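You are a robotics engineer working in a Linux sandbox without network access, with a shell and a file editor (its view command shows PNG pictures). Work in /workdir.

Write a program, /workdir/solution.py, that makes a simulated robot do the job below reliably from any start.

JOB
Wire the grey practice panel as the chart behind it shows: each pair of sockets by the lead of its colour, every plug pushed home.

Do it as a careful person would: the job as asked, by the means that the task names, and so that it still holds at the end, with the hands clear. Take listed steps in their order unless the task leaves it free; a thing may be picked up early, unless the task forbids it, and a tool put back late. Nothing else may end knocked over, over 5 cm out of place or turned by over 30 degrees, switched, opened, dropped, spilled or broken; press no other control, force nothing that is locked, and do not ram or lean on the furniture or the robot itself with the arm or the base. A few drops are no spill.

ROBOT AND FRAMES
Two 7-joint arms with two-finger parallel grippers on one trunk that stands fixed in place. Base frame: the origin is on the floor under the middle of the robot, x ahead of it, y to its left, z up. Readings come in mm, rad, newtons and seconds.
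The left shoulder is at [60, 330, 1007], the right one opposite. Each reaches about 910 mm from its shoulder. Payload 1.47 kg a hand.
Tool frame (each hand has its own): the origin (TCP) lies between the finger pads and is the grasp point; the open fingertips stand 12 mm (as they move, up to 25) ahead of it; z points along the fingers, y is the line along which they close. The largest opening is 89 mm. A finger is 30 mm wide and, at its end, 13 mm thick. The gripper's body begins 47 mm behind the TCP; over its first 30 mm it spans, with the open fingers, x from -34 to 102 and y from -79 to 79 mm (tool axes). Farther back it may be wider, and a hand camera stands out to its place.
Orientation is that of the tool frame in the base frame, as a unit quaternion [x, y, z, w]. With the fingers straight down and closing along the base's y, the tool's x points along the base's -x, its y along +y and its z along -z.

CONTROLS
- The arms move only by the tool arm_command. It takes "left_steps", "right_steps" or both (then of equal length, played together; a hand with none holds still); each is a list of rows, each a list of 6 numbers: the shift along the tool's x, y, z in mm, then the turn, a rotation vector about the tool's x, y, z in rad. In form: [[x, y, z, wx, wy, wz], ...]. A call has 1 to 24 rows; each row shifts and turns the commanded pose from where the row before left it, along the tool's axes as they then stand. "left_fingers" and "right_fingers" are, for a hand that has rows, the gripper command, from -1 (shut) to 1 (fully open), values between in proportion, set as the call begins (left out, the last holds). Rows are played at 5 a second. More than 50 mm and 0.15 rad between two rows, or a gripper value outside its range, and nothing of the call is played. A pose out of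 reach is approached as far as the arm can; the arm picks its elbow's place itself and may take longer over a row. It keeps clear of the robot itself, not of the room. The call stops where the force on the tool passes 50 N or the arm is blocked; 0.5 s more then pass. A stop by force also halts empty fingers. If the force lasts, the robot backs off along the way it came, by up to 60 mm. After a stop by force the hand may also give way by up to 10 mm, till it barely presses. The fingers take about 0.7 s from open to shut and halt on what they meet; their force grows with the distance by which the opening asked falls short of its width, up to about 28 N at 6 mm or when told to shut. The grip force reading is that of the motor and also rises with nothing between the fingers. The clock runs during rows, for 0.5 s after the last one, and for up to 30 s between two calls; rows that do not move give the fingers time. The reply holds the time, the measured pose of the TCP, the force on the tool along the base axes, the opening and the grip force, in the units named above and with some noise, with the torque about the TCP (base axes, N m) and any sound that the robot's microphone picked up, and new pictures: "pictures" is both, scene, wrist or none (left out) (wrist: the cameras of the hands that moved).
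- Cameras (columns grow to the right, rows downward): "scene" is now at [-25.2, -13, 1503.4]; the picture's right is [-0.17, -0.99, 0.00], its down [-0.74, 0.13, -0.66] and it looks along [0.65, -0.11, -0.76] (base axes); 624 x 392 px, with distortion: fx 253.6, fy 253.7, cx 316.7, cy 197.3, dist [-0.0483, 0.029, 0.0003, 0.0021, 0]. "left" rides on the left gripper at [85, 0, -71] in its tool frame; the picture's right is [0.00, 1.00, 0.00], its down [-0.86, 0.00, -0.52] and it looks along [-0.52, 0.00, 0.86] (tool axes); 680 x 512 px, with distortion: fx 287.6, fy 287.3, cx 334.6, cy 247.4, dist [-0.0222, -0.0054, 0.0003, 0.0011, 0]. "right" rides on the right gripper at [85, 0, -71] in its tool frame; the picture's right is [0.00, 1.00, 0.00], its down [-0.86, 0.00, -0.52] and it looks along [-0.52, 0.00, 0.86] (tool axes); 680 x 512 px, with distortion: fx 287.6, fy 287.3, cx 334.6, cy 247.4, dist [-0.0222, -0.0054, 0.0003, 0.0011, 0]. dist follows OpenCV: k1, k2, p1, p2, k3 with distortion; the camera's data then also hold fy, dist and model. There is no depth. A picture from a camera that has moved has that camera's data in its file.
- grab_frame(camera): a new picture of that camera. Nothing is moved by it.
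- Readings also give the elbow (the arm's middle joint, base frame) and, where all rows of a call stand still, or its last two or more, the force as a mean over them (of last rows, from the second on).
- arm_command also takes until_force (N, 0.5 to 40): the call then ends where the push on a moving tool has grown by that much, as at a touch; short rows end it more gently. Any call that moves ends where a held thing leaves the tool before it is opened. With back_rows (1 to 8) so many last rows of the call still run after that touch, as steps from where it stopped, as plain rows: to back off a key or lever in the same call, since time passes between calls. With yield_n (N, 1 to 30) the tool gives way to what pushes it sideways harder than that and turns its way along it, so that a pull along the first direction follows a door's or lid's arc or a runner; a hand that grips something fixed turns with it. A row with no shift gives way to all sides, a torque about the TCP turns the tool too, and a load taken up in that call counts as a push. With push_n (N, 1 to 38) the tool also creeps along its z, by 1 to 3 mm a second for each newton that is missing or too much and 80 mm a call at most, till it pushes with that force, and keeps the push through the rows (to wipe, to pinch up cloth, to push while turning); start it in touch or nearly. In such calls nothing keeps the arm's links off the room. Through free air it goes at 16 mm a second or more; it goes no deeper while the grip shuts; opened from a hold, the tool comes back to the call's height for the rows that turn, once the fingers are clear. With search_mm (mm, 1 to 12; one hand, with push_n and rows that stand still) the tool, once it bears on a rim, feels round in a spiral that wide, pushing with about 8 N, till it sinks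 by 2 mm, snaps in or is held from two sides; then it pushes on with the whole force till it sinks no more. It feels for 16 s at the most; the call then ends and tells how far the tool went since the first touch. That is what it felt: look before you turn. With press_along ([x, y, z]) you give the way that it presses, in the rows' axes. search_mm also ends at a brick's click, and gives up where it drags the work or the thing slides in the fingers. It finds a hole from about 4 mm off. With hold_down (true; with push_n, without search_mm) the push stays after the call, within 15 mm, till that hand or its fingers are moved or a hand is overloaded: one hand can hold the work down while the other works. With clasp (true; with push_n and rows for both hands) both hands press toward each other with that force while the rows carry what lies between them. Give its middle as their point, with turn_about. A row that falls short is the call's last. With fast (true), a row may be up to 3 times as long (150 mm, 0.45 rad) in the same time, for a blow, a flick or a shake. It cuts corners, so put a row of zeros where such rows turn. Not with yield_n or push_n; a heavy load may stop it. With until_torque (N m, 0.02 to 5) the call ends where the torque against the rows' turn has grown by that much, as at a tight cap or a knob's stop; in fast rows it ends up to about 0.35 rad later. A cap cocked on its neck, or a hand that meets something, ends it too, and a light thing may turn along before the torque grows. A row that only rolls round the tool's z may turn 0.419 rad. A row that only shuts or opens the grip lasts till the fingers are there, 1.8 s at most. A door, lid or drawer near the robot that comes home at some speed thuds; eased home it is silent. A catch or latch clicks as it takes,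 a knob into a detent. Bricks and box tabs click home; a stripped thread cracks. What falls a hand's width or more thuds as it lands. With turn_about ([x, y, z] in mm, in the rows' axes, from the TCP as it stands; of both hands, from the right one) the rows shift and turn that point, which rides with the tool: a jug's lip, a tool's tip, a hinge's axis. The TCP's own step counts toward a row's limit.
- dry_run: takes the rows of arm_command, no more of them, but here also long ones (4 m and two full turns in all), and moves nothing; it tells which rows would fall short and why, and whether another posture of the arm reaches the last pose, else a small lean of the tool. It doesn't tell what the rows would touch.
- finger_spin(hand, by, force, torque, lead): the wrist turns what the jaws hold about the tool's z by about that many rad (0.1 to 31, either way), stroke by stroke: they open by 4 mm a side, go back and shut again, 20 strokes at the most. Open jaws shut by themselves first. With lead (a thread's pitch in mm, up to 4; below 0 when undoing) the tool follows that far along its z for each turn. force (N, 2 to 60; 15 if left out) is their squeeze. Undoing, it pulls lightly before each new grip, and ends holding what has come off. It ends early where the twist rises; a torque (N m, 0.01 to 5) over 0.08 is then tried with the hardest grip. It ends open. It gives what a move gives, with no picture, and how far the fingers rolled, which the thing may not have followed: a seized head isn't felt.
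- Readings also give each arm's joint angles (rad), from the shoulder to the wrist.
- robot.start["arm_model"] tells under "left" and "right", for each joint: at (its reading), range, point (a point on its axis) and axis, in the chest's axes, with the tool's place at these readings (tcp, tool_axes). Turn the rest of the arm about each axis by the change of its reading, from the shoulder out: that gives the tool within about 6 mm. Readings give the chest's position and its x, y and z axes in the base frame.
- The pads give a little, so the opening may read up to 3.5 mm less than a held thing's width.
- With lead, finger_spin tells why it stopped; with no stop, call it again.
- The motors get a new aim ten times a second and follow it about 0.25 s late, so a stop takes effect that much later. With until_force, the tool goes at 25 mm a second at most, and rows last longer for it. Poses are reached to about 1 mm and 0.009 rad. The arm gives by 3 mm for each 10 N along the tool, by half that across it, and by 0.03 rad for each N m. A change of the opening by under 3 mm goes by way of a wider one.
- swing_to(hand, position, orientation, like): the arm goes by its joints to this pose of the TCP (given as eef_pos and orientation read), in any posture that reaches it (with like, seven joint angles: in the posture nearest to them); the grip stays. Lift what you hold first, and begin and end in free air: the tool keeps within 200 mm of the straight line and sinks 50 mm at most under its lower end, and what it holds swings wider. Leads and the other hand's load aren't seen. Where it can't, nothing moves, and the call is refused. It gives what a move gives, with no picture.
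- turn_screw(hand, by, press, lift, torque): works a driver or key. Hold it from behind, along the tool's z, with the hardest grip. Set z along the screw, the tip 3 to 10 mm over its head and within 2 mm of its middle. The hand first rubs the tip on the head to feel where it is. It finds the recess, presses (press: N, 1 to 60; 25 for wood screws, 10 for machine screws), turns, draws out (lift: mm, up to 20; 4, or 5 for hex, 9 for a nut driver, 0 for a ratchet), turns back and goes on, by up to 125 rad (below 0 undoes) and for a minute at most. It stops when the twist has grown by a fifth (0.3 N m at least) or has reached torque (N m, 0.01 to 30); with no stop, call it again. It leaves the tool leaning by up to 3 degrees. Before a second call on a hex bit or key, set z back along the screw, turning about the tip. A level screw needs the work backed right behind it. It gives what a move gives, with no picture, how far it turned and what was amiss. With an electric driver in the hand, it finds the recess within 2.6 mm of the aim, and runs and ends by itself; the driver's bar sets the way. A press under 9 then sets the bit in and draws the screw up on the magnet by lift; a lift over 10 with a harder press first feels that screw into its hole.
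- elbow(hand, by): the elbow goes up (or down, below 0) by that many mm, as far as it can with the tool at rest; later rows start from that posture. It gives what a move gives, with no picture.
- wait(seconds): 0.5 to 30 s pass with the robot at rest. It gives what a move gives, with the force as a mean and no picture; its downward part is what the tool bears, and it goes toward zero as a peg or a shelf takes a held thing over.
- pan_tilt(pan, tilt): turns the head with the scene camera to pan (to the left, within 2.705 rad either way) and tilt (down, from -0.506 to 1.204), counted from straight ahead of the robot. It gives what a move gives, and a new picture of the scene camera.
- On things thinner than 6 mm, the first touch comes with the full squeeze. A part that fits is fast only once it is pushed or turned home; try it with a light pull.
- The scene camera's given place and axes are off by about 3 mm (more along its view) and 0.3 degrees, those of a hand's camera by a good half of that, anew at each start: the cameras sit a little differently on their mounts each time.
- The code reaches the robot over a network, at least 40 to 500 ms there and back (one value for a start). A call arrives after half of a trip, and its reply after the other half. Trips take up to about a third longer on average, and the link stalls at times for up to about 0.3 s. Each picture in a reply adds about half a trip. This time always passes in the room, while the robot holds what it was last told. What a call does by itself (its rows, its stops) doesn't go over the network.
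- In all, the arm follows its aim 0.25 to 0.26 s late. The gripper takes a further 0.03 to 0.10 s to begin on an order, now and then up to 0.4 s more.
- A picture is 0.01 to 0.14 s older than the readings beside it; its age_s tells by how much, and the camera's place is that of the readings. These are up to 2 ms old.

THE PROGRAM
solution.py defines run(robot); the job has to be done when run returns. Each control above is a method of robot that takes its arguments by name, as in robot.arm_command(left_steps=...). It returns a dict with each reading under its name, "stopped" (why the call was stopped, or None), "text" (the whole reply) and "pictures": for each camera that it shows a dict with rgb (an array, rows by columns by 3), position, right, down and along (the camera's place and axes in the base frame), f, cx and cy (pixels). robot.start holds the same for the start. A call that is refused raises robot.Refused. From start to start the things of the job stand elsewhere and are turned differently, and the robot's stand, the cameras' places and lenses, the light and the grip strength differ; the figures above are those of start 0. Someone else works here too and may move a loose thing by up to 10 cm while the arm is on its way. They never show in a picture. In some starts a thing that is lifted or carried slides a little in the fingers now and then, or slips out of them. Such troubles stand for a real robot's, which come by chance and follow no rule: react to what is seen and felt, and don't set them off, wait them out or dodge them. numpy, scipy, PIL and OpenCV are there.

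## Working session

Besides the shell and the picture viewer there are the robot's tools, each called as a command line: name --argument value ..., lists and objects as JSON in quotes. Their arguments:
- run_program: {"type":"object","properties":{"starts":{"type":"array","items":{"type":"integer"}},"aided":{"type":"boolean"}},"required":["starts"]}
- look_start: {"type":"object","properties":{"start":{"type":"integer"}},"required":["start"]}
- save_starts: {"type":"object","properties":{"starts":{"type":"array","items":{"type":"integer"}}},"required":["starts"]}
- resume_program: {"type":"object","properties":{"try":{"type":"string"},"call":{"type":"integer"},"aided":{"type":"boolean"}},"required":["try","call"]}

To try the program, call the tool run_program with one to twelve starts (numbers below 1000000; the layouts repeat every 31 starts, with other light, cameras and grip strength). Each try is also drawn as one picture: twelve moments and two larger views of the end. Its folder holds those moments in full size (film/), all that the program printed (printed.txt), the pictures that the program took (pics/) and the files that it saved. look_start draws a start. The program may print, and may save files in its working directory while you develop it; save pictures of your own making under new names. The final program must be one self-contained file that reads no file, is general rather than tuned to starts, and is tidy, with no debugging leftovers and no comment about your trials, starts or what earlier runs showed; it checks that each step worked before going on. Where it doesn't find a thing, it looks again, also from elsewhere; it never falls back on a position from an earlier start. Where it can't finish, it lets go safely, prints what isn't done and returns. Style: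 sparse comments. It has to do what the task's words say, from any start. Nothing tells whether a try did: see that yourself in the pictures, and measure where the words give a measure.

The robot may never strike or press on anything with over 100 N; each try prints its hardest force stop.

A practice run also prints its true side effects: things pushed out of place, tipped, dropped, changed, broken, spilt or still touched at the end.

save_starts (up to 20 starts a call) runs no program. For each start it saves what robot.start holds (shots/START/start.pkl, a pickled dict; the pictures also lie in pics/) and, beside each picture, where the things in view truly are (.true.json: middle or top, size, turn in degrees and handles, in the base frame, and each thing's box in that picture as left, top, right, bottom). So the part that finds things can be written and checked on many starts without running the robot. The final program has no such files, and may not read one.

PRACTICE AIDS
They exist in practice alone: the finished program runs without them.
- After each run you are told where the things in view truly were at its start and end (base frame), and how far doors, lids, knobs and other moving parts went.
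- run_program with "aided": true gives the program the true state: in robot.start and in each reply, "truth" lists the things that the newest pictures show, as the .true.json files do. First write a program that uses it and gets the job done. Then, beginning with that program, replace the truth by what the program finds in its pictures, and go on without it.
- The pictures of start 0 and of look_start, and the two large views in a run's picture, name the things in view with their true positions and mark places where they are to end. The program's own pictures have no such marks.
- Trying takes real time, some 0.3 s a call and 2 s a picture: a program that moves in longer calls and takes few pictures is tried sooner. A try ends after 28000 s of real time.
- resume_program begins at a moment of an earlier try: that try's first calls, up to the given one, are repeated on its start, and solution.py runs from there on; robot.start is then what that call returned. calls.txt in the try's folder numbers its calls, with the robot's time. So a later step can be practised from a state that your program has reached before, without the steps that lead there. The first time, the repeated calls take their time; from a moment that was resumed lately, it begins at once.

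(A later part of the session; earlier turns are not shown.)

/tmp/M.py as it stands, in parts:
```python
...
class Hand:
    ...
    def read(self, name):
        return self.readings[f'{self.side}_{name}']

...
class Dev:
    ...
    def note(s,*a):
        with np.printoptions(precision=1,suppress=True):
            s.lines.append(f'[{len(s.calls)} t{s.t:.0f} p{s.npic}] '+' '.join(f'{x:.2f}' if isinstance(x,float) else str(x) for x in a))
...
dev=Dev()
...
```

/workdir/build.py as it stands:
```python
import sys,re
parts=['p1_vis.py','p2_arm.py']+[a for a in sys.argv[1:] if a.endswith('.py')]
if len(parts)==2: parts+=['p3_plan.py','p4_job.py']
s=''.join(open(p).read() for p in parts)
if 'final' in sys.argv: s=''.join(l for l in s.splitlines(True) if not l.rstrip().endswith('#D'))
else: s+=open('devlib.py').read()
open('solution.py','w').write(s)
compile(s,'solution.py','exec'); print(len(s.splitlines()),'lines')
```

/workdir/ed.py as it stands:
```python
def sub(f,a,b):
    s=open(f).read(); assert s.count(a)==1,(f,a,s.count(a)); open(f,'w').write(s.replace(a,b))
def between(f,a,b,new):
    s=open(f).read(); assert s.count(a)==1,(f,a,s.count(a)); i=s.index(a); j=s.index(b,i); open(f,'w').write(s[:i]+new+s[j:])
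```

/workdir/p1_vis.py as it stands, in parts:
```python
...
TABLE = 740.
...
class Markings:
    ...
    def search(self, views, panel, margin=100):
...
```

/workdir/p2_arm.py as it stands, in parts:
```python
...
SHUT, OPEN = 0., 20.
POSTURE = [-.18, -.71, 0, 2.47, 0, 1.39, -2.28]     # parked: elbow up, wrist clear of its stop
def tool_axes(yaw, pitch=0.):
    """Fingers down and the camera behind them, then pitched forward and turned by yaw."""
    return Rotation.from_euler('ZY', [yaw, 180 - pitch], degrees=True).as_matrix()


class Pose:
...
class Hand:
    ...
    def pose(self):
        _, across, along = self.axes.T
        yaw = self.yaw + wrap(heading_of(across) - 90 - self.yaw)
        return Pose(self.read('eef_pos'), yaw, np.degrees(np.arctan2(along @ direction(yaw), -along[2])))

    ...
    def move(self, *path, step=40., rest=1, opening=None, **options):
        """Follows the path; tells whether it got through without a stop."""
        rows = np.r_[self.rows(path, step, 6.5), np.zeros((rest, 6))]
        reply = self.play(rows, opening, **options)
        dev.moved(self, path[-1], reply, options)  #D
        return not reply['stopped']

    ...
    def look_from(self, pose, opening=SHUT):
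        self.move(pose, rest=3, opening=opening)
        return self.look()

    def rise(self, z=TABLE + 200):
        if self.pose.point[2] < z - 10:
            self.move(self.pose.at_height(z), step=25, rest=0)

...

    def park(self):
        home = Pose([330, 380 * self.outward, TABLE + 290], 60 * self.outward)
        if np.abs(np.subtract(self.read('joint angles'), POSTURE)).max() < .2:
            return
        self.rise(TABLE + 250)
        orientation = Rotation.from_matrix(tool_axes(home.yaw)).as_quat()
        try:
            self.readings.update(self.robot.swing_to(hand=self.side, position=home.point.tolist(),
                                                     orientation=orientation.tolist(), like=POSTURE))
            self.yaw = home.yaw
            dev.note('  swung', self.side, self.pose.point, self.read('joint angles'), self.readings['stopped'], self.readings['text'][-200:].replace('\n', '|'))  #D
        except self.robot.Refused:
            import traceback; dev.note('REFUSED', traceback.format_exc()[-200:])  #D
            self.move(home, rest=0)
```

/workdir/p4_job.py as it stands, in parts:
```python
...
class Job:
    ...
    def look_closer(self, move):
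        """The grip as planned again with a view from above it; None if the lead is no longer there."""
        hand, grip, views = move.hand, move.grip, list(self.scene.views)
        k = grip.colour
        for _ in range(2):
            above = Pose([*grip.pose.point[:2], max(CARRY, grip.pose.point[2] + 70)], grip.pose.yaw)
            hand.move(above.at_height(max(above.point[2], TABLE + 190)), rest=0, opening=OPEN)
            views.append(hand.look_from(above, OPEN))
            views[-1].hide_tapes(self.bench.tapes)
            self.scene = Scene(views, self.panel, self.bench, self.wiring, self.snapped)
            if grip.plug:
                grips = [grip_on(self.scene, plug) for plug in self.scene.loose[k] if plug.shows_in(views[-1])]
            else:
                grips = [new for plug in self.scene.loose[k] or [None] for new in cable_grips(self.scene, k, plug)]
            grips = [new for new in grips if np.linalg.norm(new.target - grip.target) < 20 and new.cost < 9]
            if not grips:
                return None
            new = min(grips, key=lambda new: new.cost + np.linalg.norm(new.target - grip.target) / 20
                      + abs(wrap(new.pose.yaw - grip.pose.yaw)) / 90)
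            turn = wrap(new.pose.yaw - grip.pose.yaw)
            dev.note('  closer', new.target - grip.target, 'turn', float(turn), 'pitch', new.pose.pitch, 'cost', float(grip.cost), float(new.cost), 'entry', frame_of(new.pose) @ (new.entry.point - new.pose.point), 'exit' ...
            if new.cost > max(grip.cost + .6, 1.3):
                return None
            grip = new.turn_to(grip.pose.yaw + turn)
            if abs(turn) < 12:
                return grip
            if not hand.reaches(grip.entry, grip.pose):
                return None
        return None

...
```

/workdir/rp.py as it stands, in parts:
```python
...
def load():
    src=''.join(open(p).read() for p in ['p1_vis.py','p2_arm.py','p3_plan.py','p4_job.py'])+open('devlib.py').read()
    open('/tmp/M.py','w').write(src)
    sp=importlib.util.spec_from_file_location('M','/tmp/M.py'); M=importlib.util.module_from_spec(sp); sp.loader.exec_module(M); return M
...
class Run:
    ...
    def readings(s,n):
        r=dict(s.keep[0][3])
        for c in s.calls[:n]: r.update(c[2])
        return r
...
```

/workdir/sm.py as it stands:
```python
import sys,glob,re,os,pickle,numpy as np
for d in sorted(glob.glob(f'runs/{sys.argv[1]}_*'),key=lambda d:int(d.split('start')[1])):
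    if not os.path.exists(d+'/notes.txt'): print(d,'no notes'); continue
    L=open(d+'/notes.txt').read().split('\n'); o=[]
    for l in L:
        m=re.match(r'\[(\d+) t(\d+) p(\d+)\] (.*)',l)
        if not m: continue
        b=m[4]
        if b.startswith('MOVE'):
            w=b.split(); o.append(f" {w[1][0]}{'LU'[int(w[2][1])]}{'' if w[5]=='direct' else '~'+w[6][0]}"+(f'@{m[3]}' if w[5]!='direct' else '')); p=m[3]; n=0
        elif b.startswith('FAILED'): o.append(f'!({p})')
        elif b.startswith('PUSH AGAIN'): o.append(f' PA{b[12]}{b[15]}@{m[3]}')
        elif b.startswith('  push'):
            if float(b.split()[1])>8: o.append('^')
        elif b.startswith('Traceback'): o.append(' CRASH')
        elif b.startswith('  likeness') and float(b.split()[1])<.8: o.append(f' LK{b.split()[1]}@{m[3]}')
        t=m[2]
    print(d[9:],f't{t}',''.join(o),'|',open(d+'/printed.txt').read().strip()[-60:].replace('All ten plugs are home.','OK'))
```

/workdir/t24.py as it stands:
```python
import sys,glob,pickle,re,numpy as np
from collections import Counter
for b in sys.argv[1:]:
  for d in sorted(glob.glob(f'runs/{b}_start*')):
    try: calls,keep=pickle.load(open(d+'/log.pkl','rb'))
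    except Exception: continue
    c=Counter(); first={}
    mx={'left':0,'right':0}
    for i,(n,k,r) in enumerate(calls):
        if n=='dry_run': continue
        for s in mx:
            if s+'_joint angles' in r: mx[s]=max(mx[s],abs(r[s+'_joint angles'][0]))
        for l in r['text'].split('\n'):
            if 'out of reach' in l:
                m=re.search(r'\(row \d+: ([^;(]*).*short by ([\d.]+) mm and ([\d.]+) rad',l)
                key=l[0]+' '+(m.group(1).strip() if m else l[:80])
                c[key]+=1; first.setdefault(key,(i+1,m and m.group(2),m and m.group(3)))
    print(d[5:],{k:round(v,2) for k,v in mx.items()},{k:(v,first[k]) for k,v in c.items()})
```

```bash
cd /workdir && cat runs/022_start47/printed.txt; cat jt.py; python3 t24.py 020 021 019 | cut -c1-200
```

```text
at [ 517.9 -143.7  987.8] [ 2.246 -0.339 -1.71   1.883 -0.354  1.232 -3.068] [168.4, -382.0, 1279.9]
 swung 4.4 [ 517.4 -143.4  987.4] [-0.897, 0.347, 1.44, 1.885, -0.367, 1.234, -3.06] [168.0, -380.8, 1280.3] None
   1 [-0.688, 0.616, 1.171, 2.079, -0.721, 0.939, -2.834] [233.1, -412.2, 1237.2]
   2 [-1.436, 0.679, 2.22, 1.906, -0.527, 1.67, -2.866] [125.5, -481.3, 1257.0]
   1 [-1.349, 0.326, 2.124, 1.772, -0.279, 1.55, -2.334] [116.4, -386.3, 1290.4]
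   2 [-1.496, -0.531, 2.19, 1.806, 0.49, 1.061, -2.625] [92.6, -151.1, 1244.0]
   2 [-1.847, -0.799, 2.299, 1.326, 0.597, 1.274, -2.714] [163.1, -115.7, 1186.4]
at [ 420.5 -329.4  989.2] [ 0.702 -0.475 -0.599  2.346 -0.288  1.213 -3.056] [5.3, -414.2, 1284.7]
 swung 5.0 [ 420.5 -329.   989. ] [-2.281, 0.525, 2.419, 2.337, -0.368, 1.246, -2.979] [14.3, -437.5, 1280.3] None
   3 [-1.84, 0.485, 1.805, 2.58, -0.677, 0.812, -2.81] [76.8, -460.4, 1271.9]
   2 [-1.744, 0.492, 2.354, 1.93, -0.346, 1.564, -2.648] [76.0, -442.3, 1283.9]
   1 [-1.676, 0.213, 2.347, 1.777, -0.152, 1.524, -2.443] [95.4, -360.7, 1298.2]
   5 [-1.676, -0.449, 2.424, 1.799, 0.344, 1.014, -2.536] [112.3, -172.7, 1252.5]
   4 [-1.941, -0.709, 2.478, 1.37, 0.44, 1.211, -2.637] [170.7, -134.5, 1204.0]
at [ 600.7 -330.   991.1] [ 2.066 -0.785 -1.62   1.642 -0.787  1.485 -3.072] [205.7, -488.4, 1211.5]
 swung 4.6 [ 600.3 -329.5  991.1] [-1.075, 0.798, 1.534, 1.642, -0.801, 1.491, -3.061] [206.0, -491.4, 1207.4] None
   2 [-1.04, 0.956, 1.309, 1.854, -1.012, 1.201, -2.958] [227.4, -517.3, 1165.4]
   4 [-1.381, 0.695, 2.192, 1.88, -0.553, 1.691, -2.705] [133.3, -483.7, 1251.4]
   3 [-1.264, 0.389, 2.08, 1.773, -0.328, 1.569, -2.293] [129.9, -399.1, 1289.6]
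   4 [-1.473, -0.579, 2.138, 1.784, 0.546, 1.089, -2.672] [83.5, -141.6, 1235.8]
   3 [-2.028, -0.888, 2.262, 1.19, 0.66, 1.34, -2.85] [206.9, -125.2, 1167.2]
at [470.7 199.5 988. ] [ 1.707 -0.482 -1.211  2.101 -0.471  1.267 -3.063] [126.0, 443.7, 1276.2]
 swung 4.5 [470.3 199.5 988.6] [-1.382, 0.553, 1.913, 2.094, -0.536, 1.304, -3.011] [134.5, 455.9, 1262.3] None
   2 [-1.091, 0.73, 1.475, 2.297, -0.911, 0.998, -2.786] [198.5, 481.7, 1220.7]
   3 [-1.405, 0.709, 2.215, 1.901, -0.555, 1.691, -2.878] [130.3, 489.0, 1251.8]
   2 [-1.321, 0.356, 2.11, 1.775, -0.302, 1.555, -2.323] [122.1, 391.7, 1291.6]
   4 [-1.47, -0.557, 2.152, 1.805, 0.527, 1.075, -2.651] [85.5, 148.6, 1238.9]
   4 [-1.838, -0.817, 2.269, 1.312, 0.625, 1.29, -2.728] [158.9, 112.6, 1180.5]
at [422.1 300.5 991. ] [ 0.806 -0.469 -0.627  2.33  -0.283  1.22  -3.067] [14.9, 417.8, 1284.7]
 swung 4.5 [422.  300.4 990.9] [-2.189, 0.525, 2.402, 2.325, -0.36, 1.246, -2.995] [24.9, 441.0, 1280.5] None
   2 [-1.724, 0.496, 1.78, 2.574, -0.695, 0.813, -2.794] [91.5, 465.0, 1271.0]
   1 [-1.693, 0.511, 2.325, 1.918, -0.37, 1.585, -2.712] [87.2, 444.2, 1279.6]
   1 [-1.59, 0.236, 2.281, 1.777, -0.175, 1.524, -2.426] [98.9, 366.1, 1301.0]
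   1 [-1.656, -0.454, 2.395, 1.806, 0.356, 1.021, -2.543] [108.8, 171.0, 1251.8]
   2 [-1.92, -0.737, 2.44, 1.346, 0.476, 1.229, -2.649] [165.7, 127.5, 1195.4]
import sys,pickle,numpy as np
from scipy.spatial.transform import Rotation as R
run=sys.argv[1]; side=sys.argv[2]; a,b=int(sys.argv[3]),int(sys.argv[4])
calls,keep=pickle.load(open(f'runs/{run}/log.pkl','rb'))
last=None
for i,(n,k,r) in enumerate(calls):
    if a<=i<=b and side+'_joint angles' in r:
        j=r[side+'_joint angles']
        if last is None or np.abs(np.array(j)-last).max()>.25:
            ax=R.from_quat(r[side+'_orientation']).as_matrix()
            yaw=np.degrees(np.arctan2(ax[1,1],ax[0,1]))-90
            print(i+1,n[:5],np.round(r[side+'_eef_pos']),round((yaw+180)%360-180),np.round(r[side+'_elbow']),np.round(j,2))
            last=np.array(j)
if len(sys.argv)>5:
    m=keep[0][3]['arm_model']
    import pprint; pprint.pprint(m)
020_start34 {'left': 0.85, 'right': 2.23} {'l the arm is stretched': (2, (29, '14.0', '0.035'))}
020_start40 {'left': 0.97, 'right': 1.99} {'l the arm is stretched': (4, (219, '10.0', '0.017'))}
020_start53 {'left': 2.38, 'right': 1.31} {'l the arm is stretched': (2, (34, '12.0', '0.0'))}
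020_start54 {'left': 0.78, 'right': 2.44} {'l the arm is stretched': (3, (29, '17.0', '0.035'))}
020_start55 {'left': 2.55, 'right': 0.92} {'r the arm is stretched': (2, (87, '10.0', '0.017'))}
020_start56 {'left': 0.83, 'right': 2.01} {'l the arm is stretched': (3, (218, '15.0', '0.035'))}
020_start57 {'left': 2.52, 'right': 1.06} {'l the arm is stretched': (2, (90, '13.0', '0.035')), 'r the arm is stretched': (1, (198, '20.0', '0.0'))}
020_start58 {'left': 2.01, 'right': 3.02} {}
020_start59 {'left': 0.75, 'right': 2.87} {'l the arm is stretched': (6, (65, '15.0', '0.0'))}
020_start61 {'left': 0.76, 'right': 1.25} {'l the arm is stretched': (4, (322, '14.0', '0.035'))}
020_start62 {'left': 0.78, 'right': 2.74} {'l the arm is stretched': (11, (234, '20.0', '0.035'))}
020_start65 {'left': 0.85, 'right': 2.24} {'l the arm is stretched': (3, (29, '14.0', '0.035'))}
021_start34 {'left': 0.85, 'right': 2.05} {'l the arm is stretched': (2, (29, '15.0', '0.035'))}
021_start40 {'left': 0.8, 'right': 2.78} {}
021_start47 {'left': 2.95, 'right': 3.06} {'r joint 1 at its end': (8, (315, '21.0', '0.0'))}
021_start60 {'left': 2.38, 'right': 2.52} {'r the arm is stretched': (1, (256, '16.0', '0.035'))}
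021_start61 {'left': 0.69, 'right': 2.57} {'l the arm is stretched': (2, (245, '13.0', '0.035'))}
021_start65 {'left': 0.85, 'right': 3.0} {'l the arm is stretched': (1, (29, '15.0', '0.035')), 'r joint 3, 7 at its end': (9, (77, '3.0', '0.035'))}
019_start31 {'left': 0.73, 'right': 2.92} {'r the arm is stretched': (1, (214, '11.0', '0.0'))}
019_start32 {'left': 2.85, 'right': 2.89} {}
019_start34 {'left': 0.85, 'right': 2.99} {'l the arm is stretched': (1, (29, '15.0', '0.035')), 'r joint 3, 7 at its end': (5, (79, '3.0', '0.035'))}
019_start36 {'left': 2.26, 'right': 1.15} {}
019_start38 {'left': 1.9, 'right': 1.97} {'l the arm is stretched': (2, (268, '36.0', '0.0'))}
019_start39 {'left': 2.54, 'right': 1.01} {'l the arm is stretched': (2, (63, '12.0', '0.0'))}
019_start42 {'left': 0.89, 'right': 2.28} {'l the arm would meet the other arm': (1, (74, '17.0', '0.0')), 'l the arm is stretched': (1, (76, '10.0', '0.017'))}
019_start44 {'left': 0.8, 'right': 2.37} {'l the arm is stretched': (3, (29, '15.0', '0.035'))}
019_start47 {'left': 2.51, 'right': 3.06} {'r joint 1 at its end': (15, (336, '35.0', '0.017'))}
019_start48 {'left': 2.9, 'right': 2.05} {'l joint 3, 7 at its end': (5, (230, '5.0', '0.035'))}
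019_start51 {'left': 0.75, 'right': 2.78} {'l the arm is stretched': (5, (33, '6.0', '0.0'))}
019_start52 {'left': 2.62, 'right': 2.47} {'r the arm is stretched': (4, (174, '14.0', '0.035'))}
```

```bash
cd /workdir && cat > t29.py <<'E'
import sys,glob,pickle,re,numpy as np
rows=[]
for b in sys.argv[1:]:
  for d in sorted(glob.glob(f'runs/{b}_start*')):
    try: calls,keep=pickle.load(open(d+'/log.pkl','rb'))
    except Exception: continue
    L=open(d+'/notes.txt').read().split('\n')
    ev=[]
    for l in L:
        m=re.match(r'\[(\d+) t(\d+) p(\d+)\] (.*)',l)
        if m and (m[4].startswith('MOVE') or m[4].startswith('SURVEY')): ev.append((int(m[1]),m[4]))
    for (a,t),(e,_) in zip(ev,ev[1:]):
        if not t.startswith('MOVE'): continue
        side=t.split()[4]
        J=[(i,np.array(r[side+'_joint angles'])) for i,(n,k,r) in enumerate(calls) if a<=i<e and n!='dry_run' and side+'_joint angles' in r]
        g=[i for i,(n,k,r) in enumerate(calls) if a<=i<e and n=='grab_frame']
        j0=[j for i,j in J if i<g[0]][-2] if len([j for i,j in J if i<g[0]])>1 else J[0][1]
        lim=[re.search(r'row \d+: ([^;(]*)',l)[1] for i,(n,k,r) in enumerate(calls) if a<=i<e and n!='dry_run' for l in r['text'].split('\n') if 'out of reach' in l and 'joint' in l]
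        rows.append((d[5:],a,side,j0,max(j[0] for i,j in J),min(j[0] for i,j in J),set(lim),t[:60]))
print(len(rows))
for r in sorted(rows,key=lambda r:-r[4])[:40]: print(r[0],r[1],r[2][0],r[3][:3],r[3][6],round(r[4],2),round(r[5],2),r[6],r[7][5:])
x=np.array([r[3][0] for r in rows]); print([(t,(x>t).sum()) for t in (.5,1,1.2,1.4,1.6,1.8,2)], x.min())
E
python3 t29.py 019 020 021
```

```text
336
019_start47 316 r [ 2.285 -1.061 -1.431] -2.621 3.06 -0.19 {'joint 1 at its end '} green (0, 2) right direct plug 0.24 [ -35.5 -244.1    6
021_start47 296 r [ 2.283 -1.037 -1.442] -2.625 3.06 -0.18 {'joint 1 at its end '} green (0, 2) right direct plug 0.24 [ -34.7 -244.2    6
020_start58 219 r [ 1.861 -1.044 -1.473] -2.573 3.02 -0.18 set() green (0, 2) right direct plug 0.57 [  20.2 -249.5    6
021_start47 335 l [ 2.845 -0.784 -1.616] -3.068 2.95 -0.19 set() green (0, 2) left direct plug 0.22 [-190.2 -181.3    6.
019_start32 265 r [ 2.752 -0.799 -1.569] -3.061 2.89 -0.19 set() blue (1, 3) right direct plug 0.21 [-189.7   43.     6.
020_start59 213 r [ 2.114 -0.604 -1.466] -3.06 2.87 -0.18 set() blue (1, 3) right direct plug 0.15 [-149.4  -68.2    7.
019_start32 227 l [ 1.897 -0.248 -1.445] -3.068 2.85 1.14 set() blue (0, 4) left direct plug 0.12 [-105.5  164.9    6.5
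019_start51 236 r [ 1.717 -0.211 -1.522] -3.063 2.78 -0.19 set() green (0, 2) right shift plug 1.19 [ -95.6 -201.2    6.
020_start62 383 r [ 2.381 -0.061 -1.833] -1.166 2.74 -0.19 set() green (1, 1) right shift cable 2.45 [-177.1   52.8   22
020_start55 91 l [ 2.079 -0.906 -1.428] -2.515 2.55 -0.18 set() red (0, 0) left direct plug 0.13 [-84.4 101.6   6.5] ya
020_start59 306 r [ 2.168 -1.258 -1.381] -2.634 2.17 0.75 set() green (0, 2) right direct plug 0.15 [ -21.1 -221.4    6
019_start52 31 l [ 1.159  0.447 -0.757] -2.866 1.22 0.49 set() red (0, 0) left direct plug 0.18 [-81.8  17.9   6.5] ya
019_start48 31 l [ 1.161  0.035 -0.827] -2.817 1.16 0.23 set() red (0, 0) left direct plug 0.17 [-83.9  68.    6.5] ya
019_start39 31 l [ 0.775  0.531 -0.218] -2.752 1.11 0.61 set() yellow (0, 1) left direct plug 0.10 [-71.5 -10.7   6.5]
020_start61 185 r [-0.152  0.25   0.627] -2.697 1.08 -0.18 set() orange (0, 3) right direct plug 0.00 [-88.8 -98.    6.5
019_start47 31 l [ 1.051 -0.051 -0.693] -2.777 1.05 0.32 set() red (0, 0) left direct plug 0.07 [-95.2  74.4   6.5] ya
021_start47 31 l [ 1.04  -0.044 -0.682] -2.782 1.04 0.29 set() red (0, 0) left direct plug 0.07 [-95.3  74.5   6.5] ya
020_start55 31 l [ 0.859  0.15  -0.4  ] -2.794 1.0 0.61 set() yellow (0, 1) left direct plug 0.02 [-81.3  11.4   6.5]
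020_start40 287 l [0.222 0.103 0.211] -3.067 0.97 0.14 set() blue (0, 4) left shift plug 1.15 [-64.6 228.9   6.5] ya
020_start55 125 r [0.089 0.318 0.869] -0.518 0.92 0.09 set() red (1, 2) right direct plug 0.36 [-187.8  -18.4    6.5
019_start31 32 r [0.106 0.236 0.333] -2.871 0.86 0.04 set() yellow (0, 1) right direct plug 0.05 [-96.1  34.8   6.5
019_start32 31 l [ 0.628  0.11  -0.082] -2.691 0.84 0.5 set() red (0, 0) left direct plug 0.04 [-93.   76.4   6.5] ya
020_start56 297 l [0.122 0.229 0.255] -2.672 0.83 0.1 set() blue (0, 4) left shift plug 1.12 [-42.9 208.7   6.5] ya
020_start34 64 l [ 0.496 -0.04   0.166] -1.042 0.81 0.49 set() yellow (1, 4) left shift plug 1.27 [-181.5  218.1    6.
020_start57 69 l [0.574 0.042 0.031] -0.866 0.8 0.56 set() blue (1, 3) left shift plug 1.47 [-189.    37.2    8.4]
020_start62 32 r [0.145 0.23  0.288] -2.873 0.79 0.08 set() yellow (0, 1) right direct plug 0.05 [-95.5  34.6   6.5
019_start38 293 r [-0.038  0.112  0.068] -2.581 0.78 -0.06 set() green (0, 2) right direct plug 0.11 [ -31.6 -269.6    6
020_start62 236 l [0.304 0.532 0.635] -1.187 0.78 -0.18 set() orange (1, 0) left direct plug 0.26 [-161.4   59.     6
019_start36 174 r [ 0.511 -0.003 -0.028] -2.637 0.77 0.4 set() orange (0, 3) right direct plug 0.00 [-96.  -86.8   6.5
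020_start61 67 l [ 0.424 -0.209  0.009] -1.176 0.76 0.4 set() yellow (1, 4) left shift plug 1.38 [-186.1  191.1    6.
020_start65 64 l [ 0.429 -0.044  0.237] -0.988 0.75 0.42 set() yellow (1, 4) left shift plug 1.28 [-186.1  213.8    6.
019_start51 398 l [0.122 0.38  0.248] -2.463 0.74 0.09 set() blue (0, 4) left shift plug 1.13 [-31.4 212.9   6.5] ya
019_start44 33 r [0.157 0.141 0.257] -2.574 0.74 0.14 set() yellow (0, 1) right direct plug 0.07 [-100.9    7.9    
019_start47 288 l [ 0.653 -0.305 -0.138] -1.175 0.72 0.44 set() blue (1, 3) left direct plug 0.16 [-191.3   42.9    6.5
019_start39 249 r [0.7   0.241 0.052] 2.215 0.71 -0.12 set() blue (1, 3) right direct plug 0.58 [-185.1   44.9    6.
020_start40 61 l [ 0.396 -0.223  0.169] -0.986 0.71 0.39 set() yellow (1, 4) left shift plug 1.28 [-183.2  224.1    6.
021_start65 31 l [0.548 0.476 0.358] -1.958 0.71 0.19 set() yellow (0, 1) left direct plug 0.50 [-130.9   48.9    6
019_start34 31 l [0.49  0.492 0.436] -1.943 0.7 0.12 set() yellow (0, 1) left direct plug 0.50 [-130.6   48.6    6
020_start34 31 l [0.55  0.482 0.365] -1.963 0.7 0.18 set() yellow (0, 1) left direct plug 0.50 [-130.9   48.6    6
021_start60 265 r [0.637 0.192 0.106] -0.948 0.7 0.39 set() orange (1, 0) right shift cable 2.31 [-171.4   30.    4
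[(0.5, np.int64(40)), (1, np.int64(15)), (1.2, np.int64(11)), (1.4, np.int64(11)), (1.6, np.int64(11)), (1.8, np.int64(10)), (2, np.int64(8))] -2.08
```

```bash
cd /workdir && sed -e 's/key=lambda r:-r\[4\])\[:40\]/key=lambda r:r[5])[:30]/' t29.py > t30.py && python3 t30.py 019 020 021; python3 jt.py 021_start65 right 55 100
```

```text
336
021_start65 65 r [-1.143 -0.922  1.567] 1.848 0.25 -3.0 {'joint 3, 7 at its end '} yellow (1, 4) right direct plug -0.00 [-186.   213.9   
019_start34 65 r [-1.148 -0.935  1.562] 1.876 0.26 -2.99 {'joint 3, 7 at its end '} yellow (1, 4) right direct plug 0.60 [-185.3  216.7    
019_start31 286 r [-2.08  -0.564  2.581] -3.058 0.41 -2.92 set() blue (0, 4) right shift plug 1.15 [-92.2 191.9   6.5] y
019_start48 211 l [-1.091 -0.983  1.576] 1.737 0.53 -2.9 {'joint 3, 7 at its end '} orange (1, 0) left direct plug 0.57 [-184.4 -230.     6
021_start40 64 r [-1.199 -0.963  1.658] 1.888 0.28 -2.78 set() yellow (1, 4) right direct plug -0.01 [-180.4  229.8   
019_start34 490 r [-1.778  0.223  2.368] 2.402 0.28 -2.7 set() blue (1, 3) right direct plug 0.55 [-184.3   44.1    6.
019_start52 213 l [-1.504 -0.997  1.923] 1.772 0.32 -2.62 set() orange (1, 0) left direct plug 0.70 [-204.5 -245.1   10
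019_start31 193 r [-1.18  -0.707  1.539] 1.663 0.45 -2.6 set() orange (1, 0) right direct plug 0.66 [-188.8   99.2    
019_start48 379 l [-1.035 -1.012  1.484] 1.798 0.34 -2.58 set() green (1, 1) left direct plug 0.59 [-183.9 -186.6    6.
021_start61 82 r [-1.372 -1.089  1.667] 2.033 0.39 -2.57 set() yellow (1, 4) right direct plug 0.71 [-187.6  190.3    
019_start31 222 r [-1.047  0.194  1.08 ] -3.054 0.3 -2.54 set() green (0, 2) right direct plug 0.11 [ -95.5 -189.4    6
019_start39 308 l [-1.606 -1.     1.944] 1.995 0.46 -2.54 set() green (1, 1) left direct plug 0.65 [-181.  -174.4    6.
020_start57 389 l [-1.395 -0.934  1.803] 2.023 0.4 -2.52 set() green (1, 1) left direct plug 0.65 [-192.9 -168.2    6.
019_start47 424 l [-0.972 -0.932  1.56 ] 1.344 0.31 -2.51 set() green (1, 1) left direct plug 0.52 [-215.6 -222.9    8.
020_start62 331 r [-1.122  0.194  1.157] -3.061 0.31 -2.49 set() green (0, 2) right direct plug 0.10 [ -94.9 -189.5    6
019_start52 357 l [-1.412 -0.927  1.838] 1.878 0.41 -2.48 set() green (1, 1) left direct plug 0.61 [-189.1 -182.5    6.
019_start52 296 r [-1.325 -0.857  1.737] 1.778 0.27 -2.47 set() blue (1, 3) right direct plug 0.64 [-186.    43.3    6.
020_start54 240 r [-1.258 -1.031  1.51 ] 1.737 0.35 -2.44 set() green (1, 1) right direct plug 0.60 [-182.   148.9    6
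020_start55 305 l [-1.162 -0.981  1.583] 1.967 0.32 -2.42 set() green (1, 1) left direct plug 0.60 [-185.3 -182.1    6.
021_start60 470 l [-1.196 -0.642  1.553] -1.021 0.27 -2.38 set() orange (1, 0) left direct plug 0.23 [-159.9   90.7    6
019_start44 247 r [-1.19  -1.037  1.478] 1.557 0.33 -2.37 set() green (1, 1) right direct plug 0.57 [-183.   171.7    6
020_start62 472 r [0.052 0.012 0.461] 1.995 0.07 -2.34 set() blue (1, 3) right direct plug 0.53 [-183.    47.9    6.
021_start61 68 r [-1.4   -0.991  1.785] 2.072 -1.0 -2.29 set() yellow (1, 4) right direct plug 0.00 [-187.2  191.2    
019_start42 110 r [-0.768 -0.164  1.517] 0.204 0.3 -2.28 set() red (1, 2) right direct plug 0.37 [-182.2  -16.4    6.5
020_start65 270 r [-1.089 -1.033  1.422] 1.749 0.26 -2.24 set() green (1, 1) right direct plug 0.55 [-186.   168.7    6
020_start34 277 r [-1.107 -0.991  1.447] 1.618 0.27 -2.23 set() green (1, 1) right direct plug 0.54 [-179.8  167.4    6
020_start54 209 r [-1.337  0.346  1.511] -3.068 0.25 -2.22 set() green (0, 2) right direct plug 0.06 [-100.3 -168.5    6
021_start60 197 r [-0.344  0.248  0.738] -2.691 0.41 -2.22 set() orange (0, 3) right direct plug 0.05 [ -74.3 -143.7    
021_start40 182 r [-1.047 -1.075  1.358] 1.571 0.44 -2.22 set() orange (1, 0) right direct plug -0.01 [-176.6   90.6   
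019_start31 258 r [-0.634  0.826  1.628] -3.063 -0.11 -2.21 set() green (1, 1) right direct plug 0.20 [-202.9  124.9    6
[(0.5, np.int64(40)), (1, np.int64(15)), (1.2, np.int64(11)), (1.4, np.int64(11)), (1.6, np.int64(11)), (1.8, np.int64(10)), (2, np.int64(8))] -2.08
56 arm_c [ 330. -380. 1030.] -60 [ -89. -304. 1263.] [-0.19 -0.71  0.    2.47  0.    1.39 -2.28]
66 arm_c [386. -65. 957.] 145 [ -22. -168. 1243.] [-0.8  -0.69  1.25  2.19  0.68  1.28  0.75]
67 arm_c [408.  54. 930.] 87 [  11.  -98. 1183.] [-1.14 -0.92  1.57  1.83  0.94  1.42  1.85]
70 arm_c [407.  54. 783.] 87 [  16.  -64. 1137.] [-1.21 -1.08  1.83  1.96  1.18  1.18  1.74]
76 arm_c [ 525. -145.  867.] -117 [ 127. -180. 1256.] [-1.7  -0.5   1.98  2.04  0.57  0.96 -1.12]
77 arm_c [ 612. -292.  874.] -2 [ 213. -310. 1262.] [-2.97 -0.37  3.02  1.84  0.05  0.93 -3.08]
```

```bash
cd /workdir && mkdir -p old022 && cp p?_*.py old022/ && cat > e7.py <<'E'
from ed import *
s=open('p2_arm.py').read()
i=s.index('    def park(self):')
s=s[:i]+'''    def swing(self, pose, posture):
        """Goes by the joints; tells whether the robot would."""
        orientation = Rotation.from_matrix(tool_axes(pose.yaw)).as_quat()
        try:
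            self.readings.update(self.robot.swing_to(hand=self.side, position=pose.point.tolist(),
                                                     orientation=orientation.tolist(), like=list(posture)))
        except self.robot.Refused:
            import traceback; dev.note('REFUSED', traceback.format_exc()[-200:])  #D
            return False
        self.yaw = pose.yaw
        dev.note('  swung', self.side, self.pose.point, self.read('joint angles'), self.readings['stopped'], self.readings['text'][-200:].replace('\\n', '|'))  #D
        return True

    def unwind(self):
        """Turns the shoulder half round, with the hand where it is, if it is nearing its stop."""
        if self.read('joint angles')[0] > 1.6:
            self.rise(TABLE + 250)
            first, second, third, *others = self.read('joint angles')
            dev.note('UNWIND', self.side, self.pose.point, self.read('joint angles'))  #D
            if self.pose.point[2] > TABLE + 230:
                self.swing(self.pose, [first - np.pi, -second, third + np.pi, *others])

    def park(self):
        home = Pose([330, 380 * self.outward, TABLE + 290], 60 * self.outward)
        if np.abs(np.subtract(self.read('joint angles'), POSTURE)).max() > .2:
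            self.rise(TABLE + 250)
            if not self.swing(home, POSTURE):
                self.move(home, rest=0)
'''
open('p2_arm.py','w').write(s)
sub('p4_job.py','''rest=0, opening=OPEN)
            views.append(hand.look_from(above, OPEN))''','''rest=0, opening=OPEN)
            hand.unwind()
            views.append(hand.look_from(above, OPEN))''')
sub('sm.py',"        elif b.startswith('FAILED')","        elif b.startswith('UNWIND'): o.append('(U)')\n        elif b.startswith('REFUSED'): o.append('(REF)')\n        elif b.startswith('FAILED')")
E
python3 e7.py && python3 build.py && python3 - <<'E'
import pickle
c,k=pickle.load(open('/workdir/runs/021_start47/log.pkl','rb'))
print(type(c[5][2]['right_joint angles']), type(c[5][2]['right_joint angles'][0]))
E
```

```text
1623 linesTraceback (most recent call last):
  File "<stdin>", line 3, in <module>
KeyError: 'right_joint angles'
```

```bash
cd /workdir && python3 - <<'E'
import pickle
c,k=pickle.load(open('/workdir/runs/021_start47/log.pkl','rb'))
r=[x[2] for x in c if 'right_joint angles' in x[2]][0]
print(type(r['right_joint angles']), type(r['right_joint angles'][0]))
E
python3 build.py
```

```text
<class 'list'> <class 'float'>
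1623 lines
```

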